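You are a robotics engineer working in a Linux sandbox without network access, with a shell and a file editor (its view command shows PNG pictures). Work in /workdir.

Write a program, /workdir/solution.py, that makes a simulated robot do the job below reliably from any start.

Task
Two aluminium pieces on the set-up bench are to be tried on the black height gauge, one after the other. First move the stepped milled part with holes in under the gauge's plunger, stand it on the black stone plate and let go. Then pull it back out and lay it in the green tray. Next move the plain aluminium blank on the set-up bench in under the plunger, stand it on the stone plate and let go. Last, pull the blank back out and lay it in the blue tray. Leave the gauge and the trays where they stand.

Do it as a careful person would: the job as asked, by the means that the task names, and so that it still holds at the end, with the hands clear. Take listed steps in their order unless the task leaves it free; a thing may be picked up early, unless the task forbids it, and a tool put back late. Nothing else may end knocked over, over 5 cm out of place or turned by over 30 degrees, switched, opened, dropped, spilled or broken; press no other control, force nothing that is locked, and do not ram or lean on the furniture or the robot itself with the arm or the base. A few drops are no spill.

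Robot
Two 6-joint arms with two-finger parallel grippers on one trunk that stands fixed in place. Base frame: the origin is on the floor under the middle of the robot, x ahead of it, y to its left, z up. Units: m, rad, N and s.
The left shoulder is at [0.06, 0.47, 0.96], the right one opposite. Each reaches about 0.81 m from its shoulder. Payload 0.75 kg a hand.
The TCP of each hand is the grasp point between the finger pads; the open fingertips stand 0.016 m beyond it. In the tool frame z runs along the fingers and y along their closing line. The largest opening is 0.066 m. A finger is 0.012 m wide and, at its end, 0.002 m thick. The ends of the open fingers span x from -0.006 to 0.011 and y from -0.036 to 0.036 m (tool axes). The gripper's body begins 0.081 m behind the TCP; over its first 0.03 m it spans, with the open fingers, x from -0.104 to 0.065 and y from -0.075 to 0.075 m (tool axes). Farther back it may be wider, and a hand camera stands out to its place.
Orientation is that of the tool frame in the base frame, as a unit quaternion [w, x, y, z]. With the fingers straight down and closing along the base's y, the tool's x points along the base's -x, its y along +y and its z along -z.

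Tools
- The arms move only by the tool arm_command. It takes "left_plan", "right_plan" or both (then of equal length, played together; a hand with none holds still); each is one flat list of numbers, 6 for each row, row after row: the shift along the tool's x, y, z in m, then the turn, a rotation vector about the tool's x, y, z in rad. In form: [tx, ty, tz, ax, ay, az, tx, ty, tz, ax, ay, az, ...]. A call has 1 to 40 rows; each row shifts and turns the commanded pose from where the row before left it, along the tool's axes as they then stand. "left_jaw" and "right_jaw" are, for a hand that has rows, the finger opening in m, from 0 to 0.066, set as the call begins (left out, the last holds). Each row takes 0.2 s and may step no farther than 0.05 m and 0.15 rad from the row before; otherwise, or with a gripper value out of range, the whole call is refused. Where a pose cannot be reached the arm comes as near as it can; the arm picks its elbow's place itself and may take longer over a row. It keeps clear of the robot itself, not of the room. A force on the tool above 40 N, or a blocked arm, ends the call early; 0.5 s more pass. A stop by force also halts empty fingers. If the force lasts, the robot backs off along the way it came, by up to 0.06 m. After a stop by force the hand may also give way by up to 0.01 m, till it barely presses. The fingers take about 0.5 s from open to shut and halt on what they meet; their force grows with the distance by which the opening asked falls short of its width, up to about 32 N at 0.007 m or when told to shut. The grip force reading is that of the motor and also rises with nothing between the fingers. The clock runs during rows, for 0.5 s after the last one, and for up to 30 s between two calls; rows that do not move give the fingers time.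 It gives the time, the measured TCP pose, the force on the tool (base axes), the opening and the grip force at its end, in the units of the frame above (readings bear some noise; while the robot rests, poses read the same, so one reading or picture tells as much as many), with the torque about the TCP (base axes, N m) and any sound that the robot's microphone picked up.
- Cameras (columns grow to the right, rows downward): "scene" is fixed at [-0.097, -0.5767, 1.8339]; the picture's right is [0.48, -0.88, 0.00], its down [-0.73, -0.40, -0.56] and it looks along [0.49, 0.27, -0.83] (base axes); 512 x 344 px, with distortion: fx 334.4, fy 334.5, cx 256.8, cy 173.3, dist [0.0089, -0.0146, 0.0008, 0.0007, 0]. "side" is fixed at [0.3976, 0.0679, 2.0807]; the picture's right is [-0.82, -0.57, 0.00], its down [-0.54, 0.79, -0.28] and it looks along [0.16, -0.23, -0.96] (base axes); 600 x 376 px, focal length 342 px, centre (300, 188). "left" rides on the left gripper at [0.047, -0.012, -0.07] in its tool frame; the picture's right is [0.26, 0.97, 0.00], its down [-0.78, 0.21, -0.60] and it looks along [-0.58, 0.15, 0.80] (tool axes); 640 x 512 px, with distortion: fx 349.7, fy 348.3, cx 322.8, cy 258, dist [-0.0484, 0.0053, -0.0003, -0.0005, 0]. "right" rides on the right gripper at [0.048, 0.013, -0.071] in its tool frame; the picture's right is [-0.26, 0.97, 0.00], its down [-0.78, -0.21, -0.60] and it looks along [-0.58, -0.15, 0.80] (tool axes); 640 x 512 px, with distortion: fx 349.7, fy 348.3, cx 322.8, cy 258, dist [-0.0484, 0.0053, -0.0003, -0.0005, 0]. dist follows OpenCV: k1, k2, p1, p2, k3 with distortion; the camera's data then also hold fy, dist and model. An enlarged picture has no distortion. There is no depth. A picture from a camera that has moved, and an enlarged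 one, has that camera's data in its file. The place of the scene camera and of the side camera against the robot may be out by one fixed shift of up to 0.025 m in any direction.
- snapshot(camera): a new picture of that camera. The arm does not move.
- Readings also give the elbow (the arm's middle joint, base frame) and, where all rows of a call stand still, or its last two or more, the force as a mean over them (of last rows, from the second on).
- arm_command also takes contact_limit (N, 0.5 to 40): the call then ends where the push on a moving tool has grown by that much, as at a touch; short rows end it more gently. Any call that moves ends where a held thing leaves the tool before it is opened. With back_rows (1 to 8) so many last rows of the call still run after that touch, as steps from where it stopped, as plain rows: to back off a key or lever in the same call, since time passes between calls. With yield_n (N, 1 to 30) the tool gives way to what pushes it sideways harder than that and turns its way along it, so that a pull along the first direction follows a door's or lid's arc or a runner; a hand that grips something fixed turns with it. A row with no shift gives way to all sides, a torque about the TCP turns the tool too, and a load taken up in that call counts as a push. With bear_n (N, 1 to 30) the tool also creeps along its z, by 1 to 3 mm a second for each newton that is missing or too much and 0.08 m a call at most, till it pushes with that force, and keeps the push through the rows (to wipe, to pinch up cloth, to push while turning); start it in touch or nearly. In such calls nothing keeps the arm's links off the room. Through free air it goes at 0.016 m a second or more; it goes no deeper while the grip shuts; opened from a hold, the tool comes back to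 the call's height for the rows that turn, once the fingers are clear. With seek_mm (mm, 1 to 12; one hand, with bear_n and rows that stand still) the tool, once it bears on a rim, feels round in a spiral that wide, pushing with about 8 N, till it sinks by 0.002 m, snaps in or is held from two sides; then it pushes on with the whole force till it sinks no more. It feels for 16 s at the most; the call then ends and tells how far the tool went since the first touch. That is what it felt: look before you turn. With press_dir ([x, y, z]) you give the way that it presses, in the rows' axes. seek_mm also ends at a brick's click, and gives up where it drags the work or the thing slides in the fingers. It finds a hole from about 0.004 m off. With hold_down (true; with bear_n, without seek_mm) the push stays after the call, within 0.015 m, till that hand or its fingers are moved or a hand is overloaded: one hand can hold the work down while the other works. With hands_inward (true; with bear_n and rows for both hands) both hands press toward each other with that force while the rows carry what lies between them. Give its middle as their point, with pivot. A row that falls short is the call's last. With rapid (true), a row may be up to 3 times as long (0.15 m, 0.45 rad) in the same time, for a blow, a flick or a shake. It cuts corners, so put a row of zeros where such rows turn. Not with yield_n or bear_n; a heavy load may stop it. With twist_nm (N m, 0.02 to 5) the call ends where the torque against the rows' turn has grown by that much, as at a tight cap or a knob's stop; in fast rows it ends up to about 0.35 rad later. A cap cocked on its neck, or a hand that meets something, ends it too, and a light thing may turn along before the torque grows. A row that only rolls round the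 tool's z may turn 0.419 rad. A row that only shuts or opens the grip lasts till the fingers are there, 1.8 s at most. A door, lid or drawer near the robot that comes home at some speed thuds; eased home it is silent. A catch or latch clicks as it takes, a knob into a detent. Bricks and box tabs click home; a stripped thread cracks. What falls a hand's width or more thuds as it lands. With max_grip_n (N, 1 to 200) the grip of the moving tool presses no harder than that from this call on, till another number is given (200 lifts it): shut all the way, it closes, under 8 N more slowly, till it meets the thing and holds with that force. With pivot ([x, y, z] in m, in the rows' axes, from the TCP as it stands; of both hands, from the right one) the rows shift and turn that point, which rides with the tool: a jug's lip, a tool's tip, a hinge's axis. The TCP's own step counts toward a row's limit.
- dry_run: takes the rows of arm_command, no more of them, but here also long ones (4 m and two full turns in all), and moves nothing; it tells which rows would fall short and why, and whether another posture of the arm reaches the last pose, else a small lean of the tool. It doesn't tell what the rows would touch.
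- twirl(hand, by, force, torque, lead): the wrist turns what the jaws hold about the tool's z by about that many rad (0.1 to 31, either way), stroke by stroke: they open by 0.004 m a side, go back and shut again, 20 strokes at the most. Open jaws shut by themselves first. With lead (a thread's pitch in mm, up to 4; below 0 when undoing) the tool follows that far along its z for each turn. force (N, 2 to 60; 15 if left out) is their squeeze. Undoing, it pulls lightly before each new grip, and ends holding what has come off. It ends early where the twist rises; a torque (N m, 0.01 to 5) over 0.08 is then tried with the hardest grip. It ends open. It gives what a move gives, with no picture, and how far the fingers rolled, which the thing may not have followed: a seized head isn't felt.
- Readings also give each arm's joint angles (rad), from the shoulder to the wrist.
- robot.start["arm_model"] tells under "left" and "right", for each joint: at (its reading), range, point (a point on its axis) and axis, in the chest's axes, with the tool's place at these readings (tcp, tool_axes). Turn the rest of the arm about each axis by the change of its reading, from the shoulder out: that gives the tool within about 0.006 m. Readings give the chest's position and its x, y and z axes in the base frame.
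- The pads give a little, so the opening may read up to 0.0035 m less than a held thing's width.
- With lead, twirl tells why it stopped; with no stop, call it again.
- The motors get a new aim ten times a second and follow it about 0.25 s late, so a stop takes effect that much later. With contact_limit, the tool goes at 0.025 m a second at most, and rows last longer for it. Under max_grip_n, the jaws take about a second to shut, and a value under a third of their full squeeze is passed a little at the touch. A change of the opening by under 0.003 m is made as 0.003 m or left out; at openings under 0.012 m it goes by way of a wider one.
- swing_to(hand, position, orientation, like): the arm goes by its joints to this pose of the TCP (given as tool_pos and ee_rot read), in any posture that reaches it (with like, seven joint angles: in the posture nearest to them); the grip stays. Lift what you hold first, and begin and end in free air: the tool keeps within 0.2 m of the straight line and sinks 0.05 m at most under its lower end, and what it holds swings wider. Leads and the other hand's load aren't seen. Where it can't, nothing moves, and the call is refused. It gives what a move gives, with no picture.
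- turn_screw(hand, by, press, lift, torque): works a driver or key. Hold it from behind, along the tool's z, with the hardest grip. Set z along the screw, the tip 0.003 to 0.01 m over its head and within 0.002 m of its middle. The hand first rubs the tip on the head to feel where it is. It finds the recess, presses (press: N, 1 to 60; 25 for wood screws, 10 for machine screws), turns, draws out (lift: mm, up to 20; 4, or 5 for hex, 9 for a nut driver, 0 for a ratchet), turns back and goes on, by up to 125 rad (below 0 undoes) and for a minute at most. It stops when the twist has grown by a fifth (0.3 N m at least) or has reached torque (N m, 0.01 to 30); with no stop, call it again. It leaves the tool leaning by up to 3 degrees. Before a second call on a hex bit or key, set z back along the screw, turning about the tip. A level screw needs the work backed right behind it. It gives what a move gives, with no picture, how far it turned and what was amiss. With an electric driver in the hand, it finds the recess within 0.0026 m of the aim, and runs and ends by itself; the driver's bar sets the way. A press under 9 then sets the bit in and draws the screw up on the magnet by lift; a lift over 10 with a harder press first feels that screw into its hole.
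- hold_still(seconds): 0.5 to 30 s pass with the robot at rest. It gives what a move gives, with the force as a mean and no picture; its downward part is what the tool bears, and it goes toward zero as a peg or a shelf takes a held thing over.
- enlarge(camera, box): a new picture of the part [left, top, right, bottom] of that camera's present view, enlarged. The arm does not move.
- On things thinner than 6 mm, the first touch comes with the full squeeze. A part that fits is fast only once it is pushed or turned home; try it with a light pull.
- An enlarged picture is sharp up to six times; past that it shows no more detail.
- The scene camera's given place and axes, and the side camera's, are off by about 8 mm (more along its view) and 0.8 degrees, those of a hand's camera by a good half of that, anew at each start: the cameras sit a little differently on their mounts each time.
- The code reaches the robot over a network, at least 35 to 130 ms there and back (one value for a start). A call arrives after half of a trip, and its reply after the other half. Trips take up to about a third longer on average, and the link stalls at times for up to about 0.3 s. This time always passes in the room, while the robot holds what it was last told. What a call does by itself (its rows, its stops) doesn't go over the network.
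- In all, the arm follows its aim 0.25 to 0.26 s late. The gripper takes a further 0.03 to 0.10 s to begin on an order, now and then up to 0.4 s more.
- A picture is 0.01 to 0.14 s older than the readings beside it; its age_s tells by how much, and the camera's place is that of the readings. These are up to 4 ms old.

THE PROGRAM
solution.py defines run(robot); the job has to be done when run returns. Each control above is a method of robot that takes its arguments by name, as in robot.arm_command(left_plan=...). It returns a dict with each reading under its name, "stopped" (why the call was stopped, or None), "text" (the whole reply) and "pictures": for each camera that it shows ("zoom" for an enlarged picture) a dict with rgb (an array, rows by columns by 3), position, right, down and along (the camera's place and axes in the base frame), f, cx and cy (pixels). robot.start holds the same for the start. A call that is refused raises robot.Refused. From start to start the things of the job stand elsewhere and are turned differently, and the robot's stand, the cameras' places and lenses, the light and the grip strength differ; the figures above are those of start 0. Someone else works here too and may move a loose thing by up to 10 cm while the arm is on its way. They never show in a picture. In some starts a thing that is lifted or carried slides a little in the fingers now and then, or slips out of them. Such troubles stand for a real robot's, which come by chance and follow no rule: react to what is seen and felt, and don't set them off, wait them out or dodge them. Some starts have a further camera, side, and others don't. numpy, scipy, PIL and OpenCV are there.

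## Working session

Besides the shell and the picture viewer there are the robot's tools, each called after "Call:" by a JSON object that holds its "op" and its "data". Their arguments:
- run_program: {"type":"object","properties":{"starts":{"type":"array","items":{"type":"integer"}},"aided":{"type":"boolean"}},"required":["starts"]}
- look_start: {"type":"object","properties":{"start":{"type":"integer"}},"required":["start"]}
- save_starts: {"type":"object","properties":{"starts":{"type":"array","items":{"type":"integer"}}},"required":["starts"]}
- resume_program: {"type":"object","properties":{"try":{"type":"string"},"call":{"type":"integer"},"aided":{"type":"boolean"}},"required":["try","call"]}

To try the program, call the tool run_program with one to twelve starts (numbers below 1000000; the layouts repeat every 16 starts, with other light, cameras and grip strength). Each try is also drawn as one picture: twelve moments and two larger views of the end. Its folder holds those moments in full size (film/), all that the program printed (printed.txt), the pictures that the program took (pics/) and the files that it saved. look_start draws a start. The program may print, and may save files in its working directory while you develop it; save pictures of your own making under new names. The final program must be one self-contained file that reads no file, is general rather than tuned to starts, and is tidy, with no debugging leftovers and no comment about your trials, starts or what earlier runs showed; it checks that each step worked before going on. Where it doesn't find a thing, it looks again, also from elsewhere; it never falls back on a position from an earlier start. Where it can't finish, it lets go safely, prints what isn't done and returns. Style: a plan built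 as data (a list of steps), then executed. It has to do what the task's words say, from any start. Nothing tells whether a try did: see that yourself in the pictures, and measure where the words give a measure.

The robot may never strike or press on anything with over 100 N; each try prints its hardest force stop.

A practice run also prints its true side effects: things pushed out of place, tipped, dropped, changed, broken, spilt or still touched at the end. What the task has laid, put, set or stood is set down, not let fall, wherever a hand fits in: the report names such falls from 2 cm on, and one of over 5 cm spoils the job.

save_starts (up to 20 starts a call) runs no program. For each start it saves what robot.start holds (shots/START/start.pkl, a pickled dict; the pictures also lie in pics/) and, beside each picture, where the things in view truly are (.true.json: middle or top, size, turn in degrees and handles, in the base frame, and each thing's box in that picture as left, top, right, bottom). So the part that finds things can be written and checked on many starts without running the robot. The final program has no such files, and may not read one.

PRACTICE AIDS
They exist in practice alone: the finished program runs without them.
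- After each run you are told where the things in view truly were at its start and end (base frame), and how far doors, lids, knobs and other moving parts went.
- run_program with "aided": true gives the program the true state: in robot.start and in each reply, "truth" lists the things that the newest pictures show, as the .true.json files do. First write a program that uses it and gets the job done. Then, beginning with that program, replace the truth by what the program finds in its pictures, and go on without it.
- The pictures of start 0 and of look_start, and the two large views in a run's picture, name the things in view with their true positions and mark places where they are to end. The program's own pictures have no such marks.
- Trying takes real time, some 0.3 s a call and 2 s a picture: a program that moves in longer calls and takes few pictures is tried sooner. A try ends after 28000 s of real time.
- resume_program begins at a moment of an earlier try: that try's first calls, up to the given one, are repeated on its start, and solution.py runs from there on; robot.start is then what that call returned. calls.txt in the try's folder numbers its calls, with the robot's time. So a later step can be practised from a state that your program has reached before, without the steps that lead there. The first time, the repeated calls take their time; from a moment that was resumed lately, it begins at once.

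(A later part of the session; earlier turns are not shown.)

```bash
cd /workdir && cat src/a_*.py src/b_*.py
```

```text
"""Try two aluminium pieces on the height gauge, one after the other, and lay each in its tray.

The things are found by fitting their shapes to the edges in the pictures, and the same fits show where the hands
truly are. The plunger hangs lower than the pieces are tall, so each piece is first stood on the stone plate beside
it, and then slid in while the other hand holds the plunger up.
"""
from collections import namedtuple

import cv2
import numpy as np
from scipy.linalg import block_diag
from scipy.spatial.transform import Rotation

# --------------------------------------------------------------------------
# Frames: 4 x 4 matrices, singly or in stacks
# --------------------------------------------------------------------------

AHEAD, LEFT, UP = np.eye(3)
DEGREE = np.pi / 180
inverse = np.linalg.inv


def frame(rotation=np.eye(3), position=np.zeros(3)):
    result = np.zeros(np.broadcast_shapes(np.shape(rotation)[:-2], np.shape(position)[:-1]) + (4, 4))
    result[..., :3, :3], result[..., :3, 3], result[..., 3, 3] = rotation, position, 1.0
    return result


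def turn_vector(rotation):
    return Rotation.from_matrix(rotation).as_rotvec()


def turn(axis, angle):
    across = np.cross(np.eye(3), axis)
    angle = np.asarray(angle)[..., None, None]
    return np.eye(3) + np.sin(angle) * across + (1 - np.cos(angle)) * (across @ across)


def apply(pose, points):
    moved = np.atleast_2d(points) @ np.swapaxes(pose[..., :3, :3], -1, -2) + pose[..., None, :3, 3]
    return moved[..., 0, :] if np.ndim(points) == 1 else moved


def shifted(pose, shift):
    return frame(pose[..., :3, :3], pose[..., :3, 3] + shift)


def backed(pose, distance):
    """The tool's pose drawn back along its fingers."""
    return shifted(pose, -distance * pose[..., :3, 2])


def nudged(pose, change):
    """The pose shifted by the first three numbers of change, and turned on the spot by the last three."""
    rotation = Rotation.from_rotvec(change[..., 3:]).as_matrix()
    return frame(rotation @ pose[..., :3, :3], pose[..., :3, 3] + change[..., :3])


def difference(pose, origin):
    """The change that nudges origin onto pose."""
    return np.r_[pose[:3, 3] - origin[:3, 3], turn_vector(pose[:3, :3] @ origin[:3, :3].T)]


def separation(pose, origin, radius=0.1):
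    """About how far a point that is radius away from a pose moves between the two."""
    change = difference(pose, origin)
    return np.linalg.norm(np.r_[change[:3], change[3:] * radius])


def level(heading):
    return turn(UP, heading)[..., 0]


def bearing(vector):
    return np.arctan2(vector[..., 1], vector[..., 0])


def wrapped(angle, period=2 * np.pi):
    return (angle + period / 2) % period - period / 2


def upright(position, yaw):
    return frame(turn(UP, yaw), position)


def tool_pose(position, heading, dip):
    """Fingers pointing along heading and down by dip, closing on a level line."""
    return frame(turn(UP, heading) @ turn(LEFT, np.pi / 2 + dip), position)


def straight(start, end, step):
    """Evenly spaced poses on the straight way from start to end, both included."""
    count = int(separation(end, start, 0.2) / step) + 2
    return nudged(start, np.outer(np.linspace(0, 1, count), difference(end, start)))


def combinations(*values):
    return [column.ravel() for column in np.meshgrid(*values, indexing="ij")]


def span(low, high, step):
    return np.arange(low, high + step / 2, step)


class Chain:
    """Kinematics of one arm. Its joints: waist, lean, bend of the elbow, and roll, pitch and twist of the wrist."""

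    def __init__(self, model, chest):
        shoulder, elbow, wrist = (np.array(model["point"][i]) for i in (1, 3, 5))
        self.shoulder = shoulder + chest
        self.upper = np.linalg.norm(elbow - shoulder)
        self.fore = np.linalg.norm(wrist - elbow)
        self.hand = np.linalg.norm(model["tcp"] - wrist)

    def pose(self, joints):
        waist, lean, bend, roll, pitch, twist = np.moveaxis(joints, -1, 0)
        upper = turn(UP, waist) @ turn(LEFT, lean)
        fore = upper @ turn(LEFT, bend)
        hand = fore @ turn(UP, roll) @ turn(LEFT, pitch) @ turn(UP, twist)
        return frame(hand, self.shoulder + (upper * self.upper + fore * self.fore + hand * self.hand)[..., 2])

    def joints(self, pose, least_bend=0.0):
        """Joints for a pose, elbow up; out of reach, those that stretch toward it with the least bend."""
        wrist = backed(pose, self.hand)[..., :3, 3] - self.shoulder
        cosine = ((wrist ** 2).sum(-1) - self.upper ** 2 - self.fore ** 2) / (2 * self.upper * self.fore)
        waist, bend = bearing(wrist), np.arccos(np.clip(cosine, -1.0, np.cos(least_bend)))
        lean = (np.arctan2(np.hypot(wrist[..., 0], wrist[..., 1]), wrist[..., 2])
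                - np.arctan2(self.fore * np.sin(bend), self.upper + self.fore * np.cos(bend)))
        rest = turn(LEFT, -lean - bend) @ turn(UP, -waist) @ pose[..., :3, :3]
        return np.stack([waist, lean, bend, bearing(rest[..., 2]), np.arccos(np.clip(rest[..., 2, 2], -1.0, 1.0)),
                         np.arctan2(rest[..., 2, 1], -rest[..., 2, 0])], axis=-1)


# --------------------------------------------------------------------------
# Shapes of the things
# --------------------------------------------------------------------------

BENCH = 0.85
TRAY_FLOOR = 0.004
PLATE_TOP = 0.04
PLUNGER_TIP = 0.07
KNOB_HEIGHT, KNOB_WIDTH = 0.292, 0.024
OPEN = 0.066
PAD = frame(position=(0.004, 0.0, 0.01))  # where the fingers touch what they grip, in the tool frame


def box(x, y, z):
    """A box between the given (low, high) bounds, as centre, half size and corner radius."""
    bounds = np.array([x, y, z], float)
    return np.r_[bounds.mean(1), np.ptp(bounds, axis=1) / 2, 0.0]


def block(width, length, bottom, top):
    return box((-length / 2, length / 2), (-width / 2, width / 2), (bottom, top))


def post(x, y, radius, bottom, top):
    return np.array([x, y, (bottom + top) / 2, radius, radius, (top - bottom) / 2, radius])


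def distance_to(solids, points, limit=0.04):
    """How far each point is from the nearest of the solids, up to a limit; below zero inside."""
    result = np.full(points.shape[:-1], limit)
    x, y, z = np.moveaxis(points, -1, 0).copy()
    for cx, cy, cz, hx, hy, hz, radius in solids:
        near = (np.abs(x - cx) < hx + limit) & (np.abs(y - cy) < hy + limit) & (np.abs(z - cz) < hz + limit)
        side = corner_distance(np.abs(x[near] - cx) - hx + radius, np.abs(y[near] - cy) - hy + radius) - radius
        result[near] = np.minimum(result[near], corner_distance(side, np.abs(z[near] - cz) - hz))
    return result


def corner_distance(a, b):
    return np.hypot(np.maximum(a, 0), np.maximum(b, 0)) + np.minimum(np.maximum(a, b), 0)


def edge(start, end, spacing, faces=np.zeros(6), radius=0.0):
    """Rows for short bits of an edge: place, extent, the normals of the faces there, and an outline's offset."""
    count = max(1, round(np.linalg.norm(end - start) / spacing))
    step = (end - start) / count
    return [np.r_[start + step * (i + 0.5), step, np.ravel(faces), radius] for i in range(count)]


def edges_of(solids, spacing, trim=0.0):
    rows, axes = [], np.eye(3)
    for solid in solids:
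        centre, half, radius = solid[:3], solid[3:6], solid[6]
        for along in range(3):
            run = axes[along] * (half[along] - trim)
            if radius == 0 and half[along] > trim + 0.002:
                for a, b in ((1, 1), (1, -1), (-1, 1), (-1, -1)):
                    faces = a * axes[along - 1], b * axes[along - 2]
                    middle = centre + (faces[0] + faces[1]) * half
                    rows += edge(middle - run, middle + run, spacing, faces)
        if radius:
            run = UP * half[2]
            for side in (radius, -radius):
                rows += edge(centre - run, centre + run, spacing, radius=side)
    return np.array(rows)


def outline(solids, spacing):
    """Points along the edges of boxes, with their corners."""
    edges = edges_of(solids, spacing)
    ends = np.vstack([edges[:, :3] + side * edges[:, 3:6] for side in (-0.5, 0.5)])
    return np.unique(ends.round(5), axis=0)


class Body:
    """A rigid thing: solids to keep clear of, edges to find it by, and its pose, with the origin at its foot."""

    yaws = span(-90, 80, 10) * DEGREE
    colour = None

    def __init__(self, name, solids, edges=np.zeros((0, 13)), pose=None):
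        self.name, self.solids, self.pose = name, np.array(solids), pose
        self.edges = edges[distance_to(self.solids, edges[:, :3]) + np.abs(edges[:, 12]) > -0.001]

    @property
    def place(self):
        return self.pose[:3, 3]

    @property
    def yaw(self):
        return bearing(self.pose[:, 0])

    def local(self, points):
        return apply(inverse(self.pose), points)

    def distance(self, points):
        return distance_to(self.solids, self.local(points))

    def adjust(self, change):
        self.pose = slid(self.pose, change)


def slid(pose, change):
    """The pose moved on its level by a change of x, y and yaw."""
    return nudged(pose, np.r_[change[:2], 0.0, 0.0, 0.0, change[2]])


class Piece(Body):
    """A work piece, long along its x; the last of its solids is the one to grip."""

    def __init__(self, name, solids):
        super().__init__(name, solids, edges_of(solids, 0.005))
        self.length, self.width = 2 * self.solids[-1, 3:5]
        self.height = self.solids[-1, 2] + self.solids[-1, 5]
        self.mass = 2700 * np.prod(2 * self.solids[:, 3:6], axis=1).sum()
        self.points = outline(self.solids[np.unique([0, len(solids) - 1])], 0.012)


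def milled_part():
    lugs = [box((side * 0.0295, side * 0.038), (-0.0155, 0.0155), (0.0065, 0.0135)) for side in (1, -1)]
    return Piece("milled part", [block(0.05, 0.08, 0.0, 0.0065), *lugs, block(0.028, 0.055, 0.0065, 0.038)])


def blank():
    return Piece("blank", [block(0.05, 0.08, 0.0, 0.04)])


class Stand(Body):
    """A thing to stand pieces on; the first of its solids bears them."""

    def margin(self, points):
        """How far inside the bearing face the points lie, seen from above."""
        return (self.solids[0, 3:5] - np.abs(self.local(points)[..., :2] - self.solids[0, :2])).min(-1)

    @property
    def top(self):
        return BENCH + 2 * self.solids[0, 5]


class Tray(Stand):
    """A tray; colour is the channel that outshines the others."""

    yaws = span(-90, 85, 5) * DEGREE

    def __init__(self, name, colour):
        walls = [box((-0.124, 0.124), (side * 0.107, side * 0.114), (0.0, 0.021)) for side in (1, -1)]
        walls += [box((side * 0.117, side * 0.124), (-0.114, 0.114), (0.0, 0.021)) for side in (1, -1)]
        edges = edges_of([block(0.229, 0.249, 0.0, 0.021)], 0.01, trim=0.012)
        super().__init__(name, [block(0.214, 0.234, 0.0, TRAY_FLOOR), *walls], edges)
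        self.colour = colour


class Gauge(Stand):
    """The height gauge. Its origin lies under the plunger, and y runs from there to the column."""

    yaws = span(-30, 30, 6) * DEGREE

    def __init__(self):
        plate = box((-0.075, 0.075), (-0.065, 0.135), (0.0, PLATE_TOP))
        head = box((-0.029, 0.029), (-0.0145, 0.0145), (0.181, 0.2505))
        arm = box((-0.018, 0.018), (0.0145, 0.124), (0.204, 0.2345))
        column, aerial = post(0.0, 0.106, 0.014, PLATE_TOP, 0.29), post(0.024, 0.008, 0.0025, 0.251, 0.275)
        clamp = box((-0.045, -0.018), (0.096, 0.116), (0.21, 0.23))
        button = box((-0.007, 0.007), (-0.021, -0.0145), (0.187, 0.201))
        plunger = [post(0.0, 0.0, 0.004, PLUNGER_TIP, 0.181), post(0.0, 0.0, 0.004, 0.251, 0.273),
                   post(0.0, 0.0, KNOB_WIDTH / 2, KNOB_HEIGHT - 0.009, KNOB_HEIGHT + 0.009)]
        edges = np.vstack([edges_of([plate, column, aerial, *plunger], 0.007), edges_of([head, arm], 0.007, 0.006)])
        super().__init__("gauge", [plate, head, arm, column, aerial, clamp, button, *plunger], edges)


def finger_corners(gap, side):
    """Corners of a finger in the tool frame: the tip, the blade 56 mm behind it, the root, and the blade's window."""
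    corners = np.array([(-0.0008, 0.0, 0.016), (0.0092, 0.0, 0.016), (0.0092, 0.0017, 0.016),
                        (-0.0191, 0.0046, -0.04), (0.0206, 0.0046, -0.04), (0.0206, 0.0252, -0.04),
                        (-0.028, 0.006, -0.066), (0.02, 0.006, -0.058),
                        (0.0034, 0.0015, -0.0022), (0.0112, 0.0046, -0.04), (-0.0092, 0.0046, -0.04)])
    return (corners + LEFT * gap / 2) * (1, side, 1)


def finger_edges(gap, pairs, spacing):
    fingers = [finger_corners(gap, side) for side in (1, -1)]
    return np.vstack([edge(corners[a], corners[b], spacing) for corners in fingers for a, b in pairs])


def hand_solids(side):
    """The finger rail, the bracket above it, the camera below it, and the gripper's body, in the tool frame."""
    camera = 0.0125 if side == "right" else -0.0125
    return [box((-0.03, 0.03), (-0.075, 0.075), (-0.111, -0.081)),
            box((-0.104, -0.03), (-0.021, 0.021), (-0.12, -0.096)),
            box((0.046, 0.066), (camera - 0.01, camera + 0.01), (-0.09, -0.063)),
            box((-0.04, 0.04), (-0.035, 0.035), (-0.22, -0.111))]


def hand_points(side, gap):
    """Points all over a hand, to measure its room by."""
    solids = hand_solids(side)
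    blades = finger_edges(gap, ((0, 3), (1, 4), (2, 5), (3, 6), (0, 5)), 0.009)[:, :3]
    corners = [finger_corners(gap, side) for side in (1, -1)]
    return np.vstack([outline(solids[:3], 0.012), outline(solids[3:], 0.03), blades, *corners])


def hand_body(side, gap, pose):
    """A hand as a thing that the other hand has to keep clear of."""
    tips = box((-0.008, 0.013), (-gap / 2 - 0.012, gap / 2 + 0.012), (-0.012, 0.016))
    blades = box((-0.02, 0.021), (-gap / 2 - 0.025, gap / 2 + 0.025), (-0.081, -0.012))
    return Body(side + " hand", [*hand_solids(side), tips, blades], pose=pose)


def seen_fingers(side, gap):
    """The fingers, with the edges that their own camera sees."""
    edges = finger_edges(gap, ((0, 1), (0, 3), (1, 4), (2, 5), (8, 9), (8, 10)), 0.003)
    return Body("fingers", hand_solids(side)[:1], edges)
```

```bash
cd /workdir && cat src/c_*.py src/d_*.py
```

```text
# --------------------------------------------------------------------------
# Finding shapes in pictures by their edges
# --------------------------------------------------------------------------

def camera_pose(picture):
    axes = np.column_stack([picture["right"], picture["down"], picture["along"]])
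    return frame(Rotation.from_matrix(axes).as_matrix(), picture["position"])


def look_up(image, pixels):
    table = np.ascontiguousarray(pixels, np.float32).reshape(-1, *pixels.shape[-2:])
    return cv2.remap(image, table, None, cv2.INTER_LINEAR).reshape(pixels.shape[:-1] + image.shape[2:])


class View:
    """A picture freed of distortion, the run of its edges, the eye that took it, and the camera's supposed pose."""

    def __init__(self, picture, eye, pose, scale=1.0):
        self.eye, self.pose, self.screens = eye, pose, {}
        square = np.array([[picture["f"], 0, picture["cx"]], [0, picture["f"], picture["cy"]], [0, 0, 1]])
        lens = np.array([square[0], [0, picture.get("fy", picture["f"]), picture["cy"]], square[2]])
        rgb = cv2.undistort(picture["rgb"], lens, np.array(picture.get("dist", np.zeros(5))), None, square)
        rgb = cv2.resize(rgb.astype(np.float32), None, fx=scale, fy=scale, interpolation=cv2.INTER_AREA)
        self.focal = picture["f"] * scale
        self.centre = ((lens[:2, 2] + 0.5) * scale - 0.5).astype(np.float32)
        self.image = cv2.GaussianBlur(rgb, (0, 0), 0.9)
        self.free = np.zeros(rgb.shape[:2], np.float32)
        self.free[4:-4, 4:-4] = 1.0
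        detail = self.image - cv2.GaussianBlur(self.image, (0, 0), 4.0) * 0.5
        dx, dy = (cv2.Sobel(detail, cv2.CV_32F, i, 1 - i, scale=0.125) for i in (1, 0))
        xx, yy, xy = (cv2.GaussianBlur((a * b).mean(2), (0, 0), 1.2) for a, b in ((dx, dx), (dy, dy), (dx, dy)))
        self.noise = max(float(np.sqrt(np.percentile(xx + yy, 30))), 0.1)
        self.grain = np.dstack([xx - yy, 2 * xy]) / (xx + yy + (2.5 * self.noise) ** 2)[..., None]

    def pixels(self, points):
        seen = apply(inverse(self.pose), points)
        return seen[..., :2] / np.maximum(seen[..., 2:], 0.005) * self.focal + self.centre

    def shows(self, points):
        return look_up(self.free, self.pixels(points)) > 0.9

    def coloured(self, points, channel):
        """Where the picture has a strong colour of that channel at the points."""
        rgb = look_up(self.image, self.pixels(points))
        return (rgb.argmax(-1) == channel) & (rgb[..., channel] > 1.25 * rgb[..., 0] + 5)

    def cover(self, points, margin=3):
        """Leave the part of the picture behind these points out of account."""
        hull = cv2.convexHull(self.pixels(points).astype(np.int32))
        cv2.fillConvexPoly(self.free, hull, 0.0)
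        cv2.polylines(self.free, [hull], True, 0.0, 2 * margin)

    def draw(self, edges, poses):
        """Pixel, normal, length and depth of each bit of edge, for poses given in the camera's frame."""
        edges, poses = edges.astype(np.float32), poses.astype(np.float32)
        x, y, z = np.moveaxis(poses[:, :3, :3] @ edges[:, :3].T + poses[:, :3, 3:], 1, 0)
        dx, dy, dz = np.moveaxis(poses[:, :3, :3] @ edges[:, 3:6].T, 1, 0)
        eye = -np.einsum("nij,ni->nj", poses[:, :3, :3], poses[:, :3, 3])
        faces = [eye @ face.T >= (edges[:, :3] * face).sum(1) for face in (edges[:, 6:9], edges[:, 9:12])]
        shown = (faces[0] | faces[1]) & (z > 0.02)
        z = np.maximum(z, 0.02)
        nx, ny = y / z * dz - dy, dx - x / z * dz
        length = np.hypot(nx, ny) + 1e-9
        nx, ny = nx / length, ny / length
        scale = self.focal / z
        offset = edges[:, 12] * np.sqrt(1 + ((nx * x + ny * y) / z) ** 2)
        pixel = np.dstack([(x + nx * offset) * scale, (y + ny * offset) * scale]) + self.centre
        return pixel, np.dstack([nx, ny]), length * scale * shown, z

    def agreement(self, grain, pixel, normal):
        """1 where the picture has an edge across the normal, -1 where it has one along it."""
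        found = look_up(grain, pixel)
        nx, ny = normal[..., 0], normal[..., 1]
        return found[..., 0] * (nx * nx - ny * ny) + found[..., 1] * 2 * nx * ny

    def rough_scores(self, edges, poses, blur):
        grain = cv2.GaussianBlur(self.grain * self.free[..., None], (0, 0), blur)
        edges = edges[::len(edges) // 110 + 1]
        scores = []
        for batch in np.array_split(poses, len(poses) // 1000 + 1):
            pixel, normal, length, _ = self.draw(edges, batch)
            length = np.minimum(length, 20.0)
            scores.append((self.agreement(grain, pixel, normal) * length).sum(1) / (length.sum(1) + 1e-6))
        return np.concatenate(scores)

    def nearest_edges(self, pixel, normal, reach):
        """For each pixel, how far along its normal the likeliest edge lies, and how clear that edge is."""
        across = np.arange(-reach - 2, reach + 3)
        spots = pixel[:, None] + across[:, None] * normal[:, None]
        along = normal[:, None, ::-1] * (1, -1)
        profile = np.mean([look_up(self.image, spots + along * k) for k in (-4, -2, 0, 2, 4)], axis=0)
        slope = np.sqrt(((profile[:, 2:] - profile[:, :-2]) ** 2).mean(2)) / 2
        before, here, after = slope[:, :-2], slope[:, 1:-1], slope[:, 2:]
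        agreement = np.maximum(self.agreement(self.grain, spots[:, 2:-2], normal[:, None]), 0)
        clear = (here >= before) * (here > after) * np.sqrt(agreement) * here / (here + 3 * self.noise)
        best = np.argmax(clear * np.exp(-(across[2:-2] / reach) ** 2), axis=1)
        pick = np.arange(len(pixel)), best
        fraction = (after - before)[pick] / (2 * (2 * here - before - after)[pick] + 1e-6)
        return best - reach + np.clip(fraction, -0.5, 0.5), clear[pick]


def hidden(points, eye, placed, margin):
    """Which of the points lie behind a solid of the placed bodies (a dict of their poses)."""
    result = np.zeros(len(points), bool)
    for body, pose in placed.items():
        start, end = apply(inverse(pose), points)[:, None], apply(inverse(pose), eye)
        half = body.solids[:, 3:6] - 0.15 * body.solids[:, 6:] - 0.0007
        way = end - start + 1e-9
        low, high = ((body.solids[:, :3] + side * half - start) / way for side in (-1, 1))
        enter, leave = np.minimum(low, high).max(2), np.maximum(low, high).min(2)
        result |= ((enter < leave) & (enter > 0) & (enter < 1)
                   & (enter * np.linalg.norm(way, axis=2) > margin[:, None])).any(1)
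    return result


def shown_edges(view, camera, placed, body):
    """The bits of a body's edges that are in plain view: rows, world points, pixels, normals, lengths, depths."""
    pixel, normal, length, depth = (part[0] for part in view.draw(body.edges, (inverse(camera) @ placed[body])[None]))
    points = apply(placed[body], body.edges[:, :3])
    keep = (length > 0.5) & (look_up(view.free, pixel) > 0.9)
    keep[keep] = ~hidden(points[keep], camera[:3, 3], {**placed, **view.screens}, 1.5 * np.abs(body.edges[keep, 12]))
    return [part[keep] for part in (body.edges, points, pixel, normal, np.minimum(length, 20.0), depth)]


def support(view, camera, placed, body):
    """How many pixels of a body's edges should show, and how well the picture bears them out, from 0 to 1.

    A piece is marked down for a side that is missing, and for being mostly out of sight.
    """
    edges, _, pixel, normal, length, _ = shown_edges(view, camera, placed, body)
    if len(edges) == 0:
        return 0.0, 0.0
    miss, clear = view.nearest_edges(pixel, normal, 2)
    found = np.minimum(clear / 0.4, 1.0) * np.exp(-(miss / 2.0) ** 2)
    if not isinstance(body, Piece):
        return length.sum(), found @ length / max(length.sum(), 250.0)
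    whole = np.minimum(view.draw(body.edges, (inverse(camera) @ placed[body])[None])[2], 20.0).sum()
    sides = [(edges[:, 3 + axis] != 0) & (edges[:, 1 - axis] * sign > 0) for axis in (0, 1) for sign in (1, -1)]
    corners = [(edges[:, 5] != 0) & (edges[:, :2] * (x, y) > 0).all(1) for x in (1, -1) for y in (1, -1)]
    sides, corners = ([part for part in parts if length[part].sum() > 8] for parts in (sides, corners))
    shares = [np.average(found[part], weights=length[part]) for part in sides + corners * (len(sides) < 3)]
    weakest = min(shares) if len(shares) > 2 else 0.0
    in_sight = min(1.0, length.sum() / whole / 0.55)
    return length.sum(), (0.6 * np.average(found, weights=length) + 0.4 * weakest) * in_sight


Fit = namedtuple("Fit", "view camera placed change spread quality overall strain")


def refine(view, prior, camera, placed):
    """Draw the camera, and the bodies on their levels, onto the picture's edges.

    prior is the covariance of six numbers by which the camera may be off the view's pose, and three for each body.
    """
    firmness, first = inverse(prior), placed
    change = np.r_[difference(camera, view.pose), np.zeros(3 * len(placed))]
    for reach in (10, 8, 6, 5, 4, 3, 2, 2):
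        matrix, vector = firmness.copy(), -firmness @ change
        for i, body in enumerate(placed):
            _, points, pixel, normal, length, depth = shown_edges(view, camera, placed, body)
            if len(points) == 0:
                continue
            miss, clear = view.nearest_edges(pixel, normal, reach)
            slant = -((pixel - view.centre) * normal).sum(1)
            pull = np.c_[normal * view.focal, slant] / depth[:, None] @ camera[:3, :3].T
            slopes = np.c_[-pull, -np.cross(points - camera[:3, 3], pull),
                           pull[:, :2], np.cross(points - placed[body][:3, 3], pull)[:, 2]]
            weight = clear * length / 25 / (1 + (miss / (0.5 * reach)) ** 2) / (0.4 * reach) ** 2
            rows = np.r_[:6, 6 + 3 * i:9 + 3 * i]
            matrix[np.ix_(rows, rows)] += slopes.T @ (slopes * weight[:, None])
            vector[rows] += slopes.T @ (miss * weight)
        change = change + np.linalg.solve(matrix, vector)
        camera = nudged(view.pose, change[:6])
        placed = {body: slid(first[body], part) for body, part in zip(first, change[6:].reshape(-1, 3))}
    lengths, shares = np.array([support(view, camera, placed, body) for body in placed]).reshape(-1, 2).T
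    return Fit(view, camera, placed, change, inverse(matrix), dict(zip(placed, shares)),
               shares @ lengths / max(lengths.sum(), 100.0), 0.004 * change @ firmness @ change)


def distinct(view, edges, poses, scores, count):
    """Indices of the best poses, leaving out those that look like a better one."""
    order = np.argsort(-scores)[:400]
    pixel = view.draw(edges[::len(edges) // 20 + 1], poses[order])[0]
    chosen = []
    for i in range(len(order)):
        if len(chosen) < count and all(np.abs(pixel[i] - pixel[k]).mean() > 5 for k in chosen):
            chosen.append(i)
    return order[chosen]


def find_camera(view, prior, placed):
    """The best fit of the camera to the placed bodies, sought all over its doubt against the first of them."""
    fits, rows = [refine(view, prior, view.pose, placed)], [np.zeros((0, 13))]
    for body, pose in placed.items():
        edges, points = shown_edges(view, view.pose, placed, body)[:2]
        rows.append(np.c_[points, edges[:, 3:6] @ pose[:3, :3].T, np.zeros((len(edges), 6)), edges[:, 12]])
    edges = np.vstack(rows)
    if len(edges) < 15:
        return fits[0]
    relative = np.eye(6, len(prior))
    relative[:2, 6:8] = -np.eye(2)
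    changes = np.random.default_rng(0).multivariate_normal(np.zeros(6), relative @ prior @ relative.T, 30000)
    worlds = inverse(nudged(view.pose, changes))
    for start in changes[distinct(view, edges, worlds, view.rough_scores(edges, worlds, 4.0), 6)]:
        for spread, blur in ((0.4, 3.0), (0.15, 2.0)):
            near = start + changes[:1500] * spread
            start = near[np.argmax(view.rough_scores(edges, inverse(nudged(view.pose, near)), blur))]
        fits.append(refine(view, prior, nudged(view.pose, start), placed))
    return max(fits, key=lambda fit: fit.overall - fit.strain)


def find_body(view, prior, camera, placed, body, spots):
    """The best fit with one more body, which stands upright near one of the spots."""
    poses = upright(spots[:, None], body.yaws + (0.0 if body.pose is None else body.yaw)).reshape(-1, 4, 4)
    seen = inverse(camera) @ poses
    best = distinct(view, body.edges, seen, view.rough_scores(body.edges, seen, 2.5), 8)
    fits = [refine(view, prior, camera, {**placed, body: poses[i]}) for i in best]
    return max(fits, key=lambda fit: fit.quality[body] - fit.strain)


# --------------------------------------------------------------------------
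# The map: where the things, the cameras and the hands truly are
# --------------------------------------------------------------------------

SEEN, SURE = 0.48, 0.66  # how well a picture has to bear a body out
ANYWHERE = np.array([0.1, 0.1, 0.5])


class Map:
    """One Kalman filter over the places of the bodies and the errors of the eyes, which are cameras and arms."""

    def __init__(self, bodies):
        self.bodies, self.rows, self.spread = bodies, {}, np.zeros((0, 0))
        self.misses = {body: [] for body in bodies}  # where a close look has not found it

    def loosen(self, part, doubt, keep=0.0):
        """Keep only that share of the part's old doubt and its ties to the others, and add a new doubt."""
        if part not in self.rows:
            self.rows[part] = len(self.spread) + np.arange(len(doubt))
            self.spread = np.pad(self.spread, (0, len(doubt)))
        rows = self.rows[part]
        self.spread[:, rows] *= keep
        self.spread.T[:, rows] *= keep
        self.spread[rows, rows] += np.square(doubt)

    def placed(self, but=None):
        return {body: body.pose for body in self.bodies if body.pose is not None and body is not but}

    def prior(self, view, placed):
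        """How the camera and the bodies hang on the filter's numbers, and the covariance that this gives them."""
        slopes = np.zeros((6 + 3 * len(placed), len(self.spread)))
        slopes[:6, self.rows[view.eye]] = view.eye.slopes()
        for i, body in enumerate(placed):
            slopes[6 + 3 * i + np.arange(3), self.rows[body]] = 1.0
        noise = np.r_[[0.0007] * 3, [0.002] * 3, [0.0006, 0.0006, 0.004] * len(placed)]
        return slopes, slopes @ self.spread @ slopes.T + np.diag(noise ** 2)

    def learn(self, fit):
        slopes, prior = self.prior(fit.view, fit.placed)
        gain = self.spread @ slopes.T @ inverse(prior)
        self.spread -= gain @ (prior - fit.spread) @ gain.T
        self.spread = (self.spread + self.spread.T) / 2
        for part, rows in self.rows.items():
            part.adjust(gain[rows] @ fit.change)

    def fit(self, view, placed):
        return find_camera(view, self.prior(view, placed)[1], placed)

    def search(self, view, body, centre, radius):
        """The best fit of the body anywhere within radius of centre; None if the view shows no place for it."""
        spots = self.spots(view, body, centre, radius)
        if len(spots) == 0:
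            return None
        others = self.placed(but=body)
        known = self.fit(view, others)
        prior = block_diag(self.prior(view, others)[1], np.diag(ANYWHERE ** 2))
        return find_body(view, prior, known.camera if known.overall > SEEN else view.pose, others, body, spots)

    def adopt(self, fit, body):
        """Put the body where a search has found it."""
        body.pose = fit.placed[body]
        self.loosen(body, ANYWHERE)
        placed = self.placed()
        self.learn(refine(fit.view, self.prior(fit.view, placed)[1], fit.camera, placed))

    def sight(self, view, body, radius):
        """Look for the body in a view, first where it should be and then within radius; learn from it if it shows."""
        fit = self.fit(view, {body: body.pose, **self.placed(but=body)})
        quality = fit.quality[body] - fit.strain
        if quality < SURE:
            other = self.search(view, body, body.place, radius)
            if other and other.quality[body] - other.strain > max(quality + 0.06, SEEN):
                self.adopt(other, body)
                return True
        if quality > SEEN:
            self.learn(fit)
        return quality > SEEN

    def floor(self, points):
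        """The height of what a piece would stand on at each of the points."""
        heights = np.full(np.shape(points)[:-1], BENCH)
        for stand in self.placed():
            if isinstance(stand, Stand):
                heights = np.where(stand.margin(points) > 0, stand.top, heights)
        return heights

    def spots(self, view, body, centre, radius):
        """Places in view, within reach of the job, where the body's foot could be."""
        steps = span(-radius, radius, 0.005 if isinstance(body, Piece) else 0.007)
        spots = np.column_stack(combinations(centre[0] + steps, centre[1] + steps, BENCH))
        if isinstance(body, Piece):
            spots[:, 2] = self.floor(spots)
        keep = view.shows(spots + UP * 0.02) & (np.abs(spots[:, 0] - 0.64) < 0.17)
        for other in self.placed(but=body):
            keep &= other.distance(spots + UP * 0.016) > 0.014
        for miss in self.misses[body] if isinstance(view.eye, FixedCamera) else []:
            keep &= np.linalg.norm(spots - miss, axis=1) > 0.025
        if body.colour is not None:
            ring = level(span(0, 315, 45) * DEGREE) * 0.08
            keep &= view.coloured(spots[:, None] + ring, body.colour).mean(1) > 0.6
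        return spots[keep]


class FixedCamera:
    """A camera that stands in the room, a little off its given place."""

    DOUBT = np.array([0.015] * 3 + [0.012] * 3)

    def __init__(self, robot, name, chart):
        self.robot, self.name = robot, name
        self.picture = robot.start["pictures"][name]
        self.pose = camera_pose(self.picture)
        chart.loosen(self, self.DOUBT)

    def slopes(self):
        return np.eye(6)

    def adjust(self, change):
        self.pose = nudged(self.pose, change)

    def enlarged(self, centre, radius):
        """An enlarged picture of what lies within radius of centre; None if that is out of sight."""
        x, y, depth = apply(inverse(self.pose), centre)
        size = np.array(self.picture["rgb"].shape[1::-1])
        pixel = np.array([x, y]) / depth * self.picture["f"] + (self.picture["cx"], self.picture["cy"])
        if depth < 0.1 or np.any(np.abs(pixel - size / 2) > size / 2 + 0.5 * radius / depth * self.picture["f"]):
            return None
        half = size / size[1] * np.clip(radius / depth * self.picture["f"], size[1] / 12, size[1] / 2)
        pixel = np.clip(pixel, half, size - half)
        corners = np.r_[pixel - half, pixel + half].round().astype(int).tolist()
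        return self.robot.enlarge(camera=self.name, box=corners)["pictures"]["zoom"]

    def view(self, picture):
        return View(picture, self, self.pose)
```

```bash
cd /workdir && cat src/e_*.py src/f_*.py
```

```text
# --------------------------------------------------------------------------
# Moving an arm
# --------------------------------------------------------------------------

class Setback(Exception):
    """Something did not go as planned; the step may be tried again."""


class Overload(Setback):
    """An arm has stopped because of the force on it."""


Held = namedtuple("Held", "body hold width")  # hold is the tool's pose in the body's frame


def friction(joints):
    """How far each joint's aim has to lead it to make it go backward (first row) and forward (second row)."""
    lifting = 0.03 + 0.03 * np.sin(joints[1])
    return np.array([[-0.003, -lifting, -0.014, -0.004, -0.006, -0.003], [0.003, -0.002, 0.004, 0.005, 0.004, 0.003]])


class Arm:
    """An arm with its hand and camera. Joints are as they read; poses are where the tool truly is."""

    LOW = np.array([-1.5, -0.6, 0.25, -2.5, 0.17, -2.8])
    HIGH = np.array([1.5, 1.5, 2.45, 2.5, 2.1, 2.8])
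    LEVERS = np.array([0.7, 0.6, 0.45, 0.2, 0.2, 0.2])
    OFFSET_DOUBT = np.array([1.6, 1.0, 1.5, 4.0, 2.0, 3.0]) * DEGREE
    LOCAL_DOUBT = np.array([0.0025] * 3 + [0.009] * 3)

    def __init__(self, robot, side, chart):
        self.robot, self.side, self.map = robot, side, chart
        self.chain = Chain(robot.start["arm_model"][side], np.array(robot.start["chest position"]))
        self.read(robot.start)
        self.aim = self.last_look = self.chain.pose(self.joints)
        self.bias = np.zeros((2, 6))  # what the joints need beyond friction()
        self.errors = np.zeros(12)  # offsets of the joints, then a nudge of the tool that holds only nearby
        self.mount = self.given_mount = inverse(self.aim) @ camera_pose(robot.start["pictures"][side])
        self.mount_quality = 0.0
        self.held = None
        self.points = hand_points(side, OPEN)
        chart.loosen(self, np.r_[self.OFFSET_DOUBT, self.LOCAL_DOUBT])

    def read(self, reply):
        rotation = Rotation.from_quat(np.roll(reply[self.side + "_ee_rot"], -1)).as_matrix()
        self.joints = self.chain.joints(frame(rotation, reply[self.side + "_tool_pos"]))
        self.gap = reply[self.side + "_finger_gap"]

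    def pose_at(self, joints, errors=None):
        errors = self.errors if errors is None else errors
        return nudged(self.chain.pose(joints + errors[:6]), errors[6:])

    @property
    def pose(self):
        return self.pose_at(self.joints)

    def distance(self, points):
        return np.linalg.norm((points - self.chain.shoulder)[..., :2], axis=-1)

    def joints_for(self, poses, least_bend=0.27):
        """Joints for the poses; out of reach, those that come nearest."""
        return self.chain.joints(nudged(poses, -self.errors[6:]), least_bend + self.errors[2]) - self.errors[:6]

    def effort(self, poses, load=0.0, least_bend=0.1):
        """A cost that grows as the elbow or the wrist straightens, and is infinite beyond the joints' limits."""
        joints = self.joints_for(poses, least_bend)
        cost = (np.maximum(0.75 - joints[..., 2], 0) / 0.35) ** 2 + (np.maximum(0.5 - joints[..., 4], 0) / 0.25) ** 2
        cost += load * (np.maximum(0.9 - joints[..., 2], 0) / 0.1) ** 2
        return np.where(((joints > self.LOW) & (joints < self.HIGH)).all(-1), cost, np.inf)

    def slopes(self):
        camera = self.pose @ self.mount
        return np.column_stack([difference(self.pose_at(self.joints, self.errors + step) @ self.mount, camera)
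                                for step in np.eye(12) * 1e-5]) / 1e-5

    def adjust(self, change):
        self.errors = self.errors + change

    def view(self):
        """A picture from the hand. The fingers in it show how the camera sits on the hand, and are then covered."""
        picture = self.robot.snapshot(camera=self.side)["pictures"][self.side]
        reading = camera_pose(picture) @ inverse(self.given_mount)
        keep = np.exp(-separation(reading, self.last_look) / 0.2)
        self.joints, self.last_look = self.chain.joints(reading), reading
        self.errors[6:] *= keep
        self.map.loosen(self, np.r_[[0.0005] * 6, self.LOCAL_DOUBT * np.sqrt(1 - keep ** 2)], np.repeat([1.0, keep], 6))
        if self.mount_quality < 0.85:
            prior = np.diag(np.repeat([0.003, 0.006, 1e-6], 3) ** 2)
            fingers = {seen_fingers(self.side, self.gap): frame()}
            fit = find_camera(View(picture, self, self.given_mount), prior, fingers)
            if fit.overall > self.mount_quality:
                self.mount, self.mount_quality = fit.camera, fit.overall
        view = View(picture, self, self.pose @ self.mount, 0.625)
        for side in (1, -1):
            view.cover(apply(self.pose, finger_corners(self.gap, side)))
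        if self.held:
            view.cover(apply(self.pose @ inverse(self.held.hold), self.held.body.points), 8)
        return view

    def send(self, aims, **options):
        """Command the arm through the poses, in rows that are short enough."""
        rows = []
        for aim in aims:
            for pose in straight(self.aim, aim, 0.028)[1:]:
                step, self.aim = inverse(self.aim) @ pose, pose
                rows.append(np.r_[step[:3, 3], turn_vector(step[:3, :3])])
        for first in range(0, len(rows), 40):
            plan = np.ravel(rows[first:first + 40]).tolist()
            reply = self.robot.arm_command(**{self.side + "_plan": plan}, **options)
            self.read(reply)
            trouble = reply["stopped"] or next((key for key in reply if "reach" in key), None)
            if trouble:
                self.anchor()
                raise (Overload if "force" in trouble else Setback)(f"the {self.side} arm was held up: {trouble}")

    def anchor(self):
        """Set the robot's aim to where the arm stands, so that it is known."""
        self.aim = self.chain.pose(self.joints)
        orientation = np.roll(Rotation.from_matrix(self.aim[:3, :3]).as_quat(), 1).tolist()
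        try:
            self.read(self.robot.swing_to(hand=self.side, position=self.aim[:3, 3].tolist(), orientation=orientation))
        except self.robot.Refused:
            pass

    def follow(self, route, pace, learn=True):
        """Go through the joints of the route. A stretched arm may read its own friction as a bump; it tries on."""
        for tries_left in (2, 1, 0):
            try:
                return self.drive(route, pace, learn)
            except Overload:
                if not tries_left or self.joints[2] > 0.85:
                    raise
                route = route[np.linalg.norm((route - self.joints) * self.LEVERS, axis=1).argmin():]

    def drive(self, route, pace, learn):
        """Command the route, easing in and out, and lead each joint by as much as it will trail."""
        route = np.vstack([self.joints, route])
        lengths = np.r_[0.0, np.cumsum(np.linalg.norm(np.diff(route, axis=0) * self.LEVERS, axis=1))]
        shares = (1 - np.cos(np.linspace(0, np.pi, int(1.6 * lengths[-1] / pace) + 3))) / 2
        goals = np.column_stack([np.interp(shares * lengths[-1], lengths, column) for column in route.T])
        at, run, aims = self.joints, np.zeros(6), []
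        leads = self.chain.joints(self.aim) - at
        for goal in goals[1:]:
            step = np.where(np.abs(goal - at) > 0.001, goal - at, 0.0)
            run = np.where(step * run < 0, step, run + step)
            leads = np.where(run == 0, leads, np.where(run > 0, *(friction(goal) + self.bias)[::-1]))
            aims += [at + leads] * (not aims)
            at = at + step
            aims.append(at + leads)
        self.send(self.chain.pose(np.array(aims + aims[-1:])))
        if learn:
            self.bias += np.array([run < 0, run > 0]) * np.clip(at - self.joints, -0.02, 0.02)

    def settle(self, pose, tolerance=0.0015):
        """Close in on a pose that the arm has come near."""
        goal = self.joints_for(pose)
        for _ in range(4):
            if separation(self.pose, self.pose_at(goal), 0.05) < tolerance:
                break
            self.follow(goal[None], 0.01)

    def line(self, pose, pace=0.015, learn=True):
        self.follow(self.joints_for(straight(self.pose, pose, 0.01)[1:]), pace, learn)

    def reach(self, pose, tolerance=0.0015):
        self.line(pose)
        self.settle(pose, tolerance)

    def jaw(self, opening, force=200.0):
        self.send([self.aim] * 4, **{self.side + "_jaw": opening}, max_grip_n=force)


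# --------------------------------------------------------------------------
# Choosing grips and ways
# --------------------------------------------------------------------------

STAND_OFF = 0.075  # how far back along its fingers a hand begins an approach
PLUNGER_RISE = 0.024
Motion = namedtuple("Motion", "cost arm lifting hold width way goal", defaults=(np.inf,) + (None,) * 6)


def clearance(points, poses, obstacles):
    """For each pose, how far the points that it carries stay from the obstacles and from the bench."""
    moved = apply(poses, points)
    return np.min([moved[..., 2] - BENCH] + [body.distance(moved) for body in obstacles], axis=0).min(-1)


def cramp(room, wanted=0.014):
    """A cost that grows as room gets scarce."""
    return np.where(room < 0.003, np.inf, (np.maximum(wanted - room, 0) / 0.005) ** 2)


def least(things, costs, count):
    """At most that many of the things, those of least finite cost, and their costs."""
    best = np.argsort(costs)[:min(np.isfinite(costs).sum(), count)]
    return things[best], costs[best]


def cheapest(costs, surcharge):
    """The least total of a cost and its surcharge, and its index; surcharges are worked out only as needed."""
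    order = least(np.arange(len(costs)), costs, 8000)[0]
    best = np.inf, 0
    for first in range(0, len(order), 200):
        batch = order[first:first + 200]
        if costs[batch[0]] >= best[0]:
            break
        totals = costs[batch] + surcharge(batch)
        best = min(best, (totals.min(), batch[totals.argmin()]))
    return best


def pad_pose(point, heading, dip):
    """The tool's pose that has the fingers touch at the point."""
    return tool_pose(point, heading, dip) @ inverse(PAD)


def leaving_effort(arm, poses):
    """The effort of drawing the hand back along its fingers from the poses; its last part need not be exact."""
    return 0.3 * arm.effort(backed(poses, 0.025)) + 0.2 * arm.effort(backed(poses, STAND_OFF), least_bend=0.3)


def approach_effort(arm, poses, load=0.0):
    return arm.effort(poses, load) + leaving_effort(arm, poses)


def approach_room(arm, poses, obstacles):
    return clearance(arm.points, np.array([poses, backed(poses, 0.035)]), obstacles).min(0)


def holds(arm, piece, pose, lifting, obstacles):
    """The arm's best holds of a piece at that pose, and their costs. One that is only slid may be held off centre."""
    quarters = (0, 1, 2, 3) if piece.length < OPEN - 0.009 else (0, 2)
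    skews = span(-15, 15, 7.5) if lifting else [0.0]
    dips = (20, 25, 30, 35, 40, 45, 50, 57, 65, 73, 81, 88) if lifting else span(16, 46, 2.5)
    quarter, skew, dip, back = combinations(quarters, skews, dips, span(0.0, 0.033, 0.0055))
    across = quarter % 2 == 1
    points = UP * (piece.height - 0.011) - back[:, None] * level(quarter * np.pi / 2)
    grips = pad_pose(points, quarter * np.pi / 2 + skew * DEGREE, dip * DEGREE)
    costs = (skew / 9) ** 2 + across + (back / (0.007 if lifting else 0.022)) ** 2 + ((dip - 55) / 50) ** 2
    costs += approach_effort(arm, pose @ grips, piece.mass * lifting)
    costs[(back > np.where(across, piece.width, piece.length) / 2 - 0.005) | (across & (skew != 0))] = np.inf
    grips, costs = least(grips, costs, 400)
    return least(grips, costs + cramp(approach_room(arm, pose @ grips, obstacles)), 90)


def plan_motion(arm, piece, pose, routes, route_costs, lifting, obstacles):
    """The arm's best Motion to bring a piece from pose along one of the routes. Lifted, it may land a bit tilted.

    A route is a row of poses of the piece. The Motion's hold is the tool's pose in the piece's frame, width is the
    opening that this takes, and way holds the tool's poses along the route.
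    """
    grips, grip_costs = holds(arm, piece, pose, lifting, obstacles)
    routes = np.concatenate([routes, routes @ upright(np.zeros(3), np.pi)])
    tilts = np.array([0.0, -5.0, 5.0, -10.0, 10.0] if lifting else [0.0])
    tilted = grips @ (PAD @ frame(turn(LEFT, tilts * DEGREE)) @ inverse(PAD))[:, None]
    ways = routes[:, None, None] @ tilted[:, :, None]
    yawing = wrapped(bearing(routes[:, -1, :, 0]) - bearing(pose[:, 0]))
    rolling = np.abs(arm.joints_for(ways) - arm.joints_for(pose @ grips)[:, None])[..., 3::2].max((-1, -2))
    costs = np.tile(route_costs, 2)[:, None, None] + (tilts[:, None] / 7) ** 2 + grip_costs
    costs += arm.effort(ways, piece.mass * lifting).max(-1)
    costs += (yawing[:, None, None] ** 2 + (rolling / 1.5) ** 4) * (0.2 if lifting else 2.0)
    across = np.abs(grips[:, 1, 1]) < 0.7
    if routes.shape[1] > 1:
        costs[..., across] = np.inf
    ways, shut = ways.reshape(-1, *routes.shape[1:]), hand_points(arm.side, piece.width)

    def surcharge(batch):
        room = np.minimum(approach_room(arm, ways[batch, -1], obstacles),
                          clearance(shut, ways[batch, :-1], obstacles).min(1, initial=np.inf))
        return leaving_effort(arm, ways[batch, -1]) + cramp(room)

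    cost, best = cheapest(costs.ravel(), surcharge)
    if np.isinf(cost):
        return Motion()
    route, _, grip = np.unravel_index(best, costs.shape)
    width = piece.length if across[grip] else piece.width
    return Motion(cost, arm, lifting, grips[grip], width, ways[best], routes[route, -1])


def best_of(motions):
    return min(motions, key=lambda motion: motion.cost)


def tipping_routes(piece, pose, goals, costs, gauge):
    """Routes from pose to the goals on which a piece lifts the plunger by itself, and their costs.

    Tipped about a long edge of its foot, it has one edge of its top lower than the plunger's tip. It is brought
    beside the plunger, tipped, moved sideways till that edge is beyond the tip, and righted.
    """
    foot = piece.solids[0, 4]
    corner = np.array([0.0, piece.width / 2 - foot, piece.height])
    angles = span(0, 80, 1) * DEGREE
    steepest = angles[np.argmax((turn(AHEAD, -angles) @ corner)[:, 2] < PLUNGER_TIP - PLATE_TOP - 0.004)]
    behind = np.array([0.5, 0.25, 0.0, 0.0, 0.0, 0.0]) * (piece.length + 0.02)
    beyond = np.array([-0.016, -0.016, -0.015, 0.008, 0.011, piece.width / 2])
    tipped = turn(AHEAD, -steepest * np.array([0.0, 0.5, 1.0, 1.0, 0.5, 0.0]))
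    pivots = np.c_[-behind, beyond - (tipped @ corner)[:, 1], np.zeros(6)]
    route, mirror = frame(tipped, pivots) @ frame(position=-LEFT * foot), np.diag([1.0, -1.0, 1.0, 1.0])
    routes = np.concatenate([goals @ route, goals @ mirror @ route @ mirror])
    firsts = routes[:, 0, :3, 3]
    lead_in = shifted(pose, np.array([0.3, 0.6])[:, None, None] * (firsts - pose[:3, 3]))
    room = clearance(np.maximum(piece.points, (-1.0, -1.0, 0.016)), lead_in, [gauge]).min(0)
    costs = np.tile(costs, 2) + cramp(room, 0.01) + (np.linalg.norm(firsts - pose[:3, 3], axis=1) / 0.05) ** 2
    return least(routes, costs, 60)


def free_goals(piece, goals, costs, obstacles):
    """The best of the goals where the piece has room to stand, as routes of one pose, and their costs."""
    points = np.maximum(piece.points, (-1.0, -1.0, 0.016))
    return least(goals[:, None], costs + cramp(clearance(points, goals, obstacles)), 300)


def carrying_way(arm, end, obstacles):
    """Joints from above the hand to above end that keep it and its piece low but clear; None if there are none.

    The way bows toward the robot to pass what is tall, and dips the hand to keep the wrist from straightening.
    """
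    piece = arm.held.body
    points = np.vstack([arm.points, apply(inverse(arm.held.hold), piece.points)])
    lifts, line = span(0.012, 0.08, 0.004), straight(arm.pose, end, 0.012)
    steps = np.arange(len(line))
    middle = np.sin(steps / steps[-1] * np.pi).clip(0) ** 0.6
    best = np.inf, None
    for extra, bow, dip in sorted((20 * bow + dip / 15, bow, dip) for bow in span(0, 0.1, 0.02) for dip in (0, 9, 18)):
        if extra >= best[0]:
            break
        way = shifted(line @ frame(turn(LEFT, dip * DEGREE * middle)), -np.outer(middle, AHEAD * bow))
        joints = arm.joints_for(shifted(way[:, None], np.outer(lifts, UP)))
        poses = arm.pose_at(joints)
        room = np.minimum(clearance(points, poses, obstacles), 0.019)
        lowest = (room >= room.max(1, keepdims=True) - 0.002).argmax(1)
        chosen = steps, (lowest - 2 * (np.abs(steps[:, None] - steps) - 1).clip(0)).max(1)
        cost = extra + cramp(room[chosen].min(), 0.017) + 0.5 * arm.effort(poses[chosen], piece.mass).mean()
        if cost < best[0]:
            best = cost, joints[chosen]
    return best[1]


def drawn_back(arm, joints):
    """Joints that have the hand steeper, higher and nearer the shoulder."""
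    pose = arm.pose_at(joints)
    position = pose[:3, 3] + UP * 0.06 - 0.08 * level(joints[0])
    heading = joints[0] + 0.6 * wrapped(bearing(pose[:, 1]) - np.pi / 2 - joints[0])
    return arm.joints_for(tool_pose(position, heading, 60 * DEGREE), least_bend=0.5)


def resting(arm):
    return arm.chain.joints(tool_pose(arm.chain.shoulder + (0.3, 0.0, 0.15), 0.0, 75 * DEGREE))


def leg(arm, start, end):
    """Joints from start to end, with the hand going straight where the arm can do that smoothly."""
    joints = arm.joints_for(straight(arm.pose_at(start), arm.pose_at(end), 0.01))
    smooth = np.abs(np.diff(joints, axis=0)).max() < 0.25 and joints[:, 4].min() > arm.LOW[4]
    return joints if smooth else np.linspace(start, end, 30)


def travelling_way(arm, goal, obstacles):
    """Joints on a way to the goal for an empty hand, with as few detours as leave room enough."""
    leave, enter = drawn_back(arm, arm.joints), drawn_back(arm, goal)
    wanted = min(0.028, clearance(arm.points, arm.pose_at(np.array([arm.joints, goal])), obstacles).min() - 0.003)
    best = -np.inf, None
    for stops in ([], [leave], [enter], [leave, enter], [leave, drawn_back(arm, leave), drawn_back(arm, enter), enter],
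                  [leave, resting(arm), enter]):
        route = np.vstack([leg(arm, start, end) for start, end in zip([arm.joints, *stops], [*stops, goal])])
        room = clearance(arm.points, arm.pose_at(route), obstacles).min()
        if room >= wanted:
            return route
        best = max(best, (room, route), key=lambda way: way[0])
    if best[0] < 0.008:
        raise Setback(f"there is no free way for the {arm.side} hand")
    return best[1]


def viewpoint(arm, point, distance, obstacles):
    """Joints from which the hand's camera has the point in plain view, about that far ahead of the fingers."""
    swing, dip, extra = combinations((0, -12, 12, -25, 25), span(35, 75, 5), span(0.0, 0.15, 0.025))
    poses = tool_pose(point, bearing(point - arm.chain.shoulder) + swing * DEGREE, dip * DEGREE)
    poses = poses @ frame(position=np.outer(distance + extra, (0.22, 0.0, -1.0)))
    costs = arm.effort(poses) + (swing / 25) ** 2 + ((dip - 60) / 15) ** 2 + extra / 0.04
    cost, best = cheapest(costs, lambda batch: cramp(clearance(arm.points, poses[batch], obstacles), 0.035))
    return arm.joints_for(poses[best]) if np.isfinite(cost) else None


def plunger_hold(arm, gauge, obstacles):
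    """A pose that grips the plunger by its knob and from which it can be lifted; None if there is none."""
    heading, dip = combinations(span(-60, 60, 4), span(2, 38, 4))
    poses = backed(pad_pose(gauge.place + UP * KNOB_HEIGHT, heading * DEGREE, dip * DEGREE), -0.002)
    ends = np.array([poses, shifted(poses, UP * PLUNGER_RISE)])
    costs = approach_effort(arm, ends).mean(0) + (dip / 40) ** 2
    cost, best = cheapest(costs, lambda batch: cramp(approach_room(arm, ends[:, batch], obstacles).min(0), 0.018))
    return poses[best] if np.isfinite(cost) else None


def plan_push(arm, piece, obstacles):
    """The first and last pose, in the piece's frame, of a push on its near side that turns it; or None."""
    end, swing, dip = combinations((-1, 1), span(-30, 30, 10) * DEGREE, span(35, 65, 5) * DEGREE)
    shoulder = piece.local(arm.chain.shoulder)
    near = np.sign(shoulder[1])
    heading = -near * np.pi / 2 + swing
    points = np.outer(end, AHEAD) * (piece.length / 2 - 0.012) + LEFT * near * piece.width / 2 + UP * 0.024
    pushes = np.array([pad_pose(points - LEFT * near * way, heading, dip) for way in (-0.018, 0.03)])
    poses = piece.pose @ pushes
    costs = approach_effort(arm, poses[0]) + arm.effort(poses[1]) + (swing / 0.3) ** 2 + end * shoulder[0] / 0.03
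    cost, best = cheapest(costs, lambda batch: cramp(approach_room(arm, poses[:, batch], obstacles).min(0)))
    return pushes[:, best] if np.isfinite(cost) else None
```

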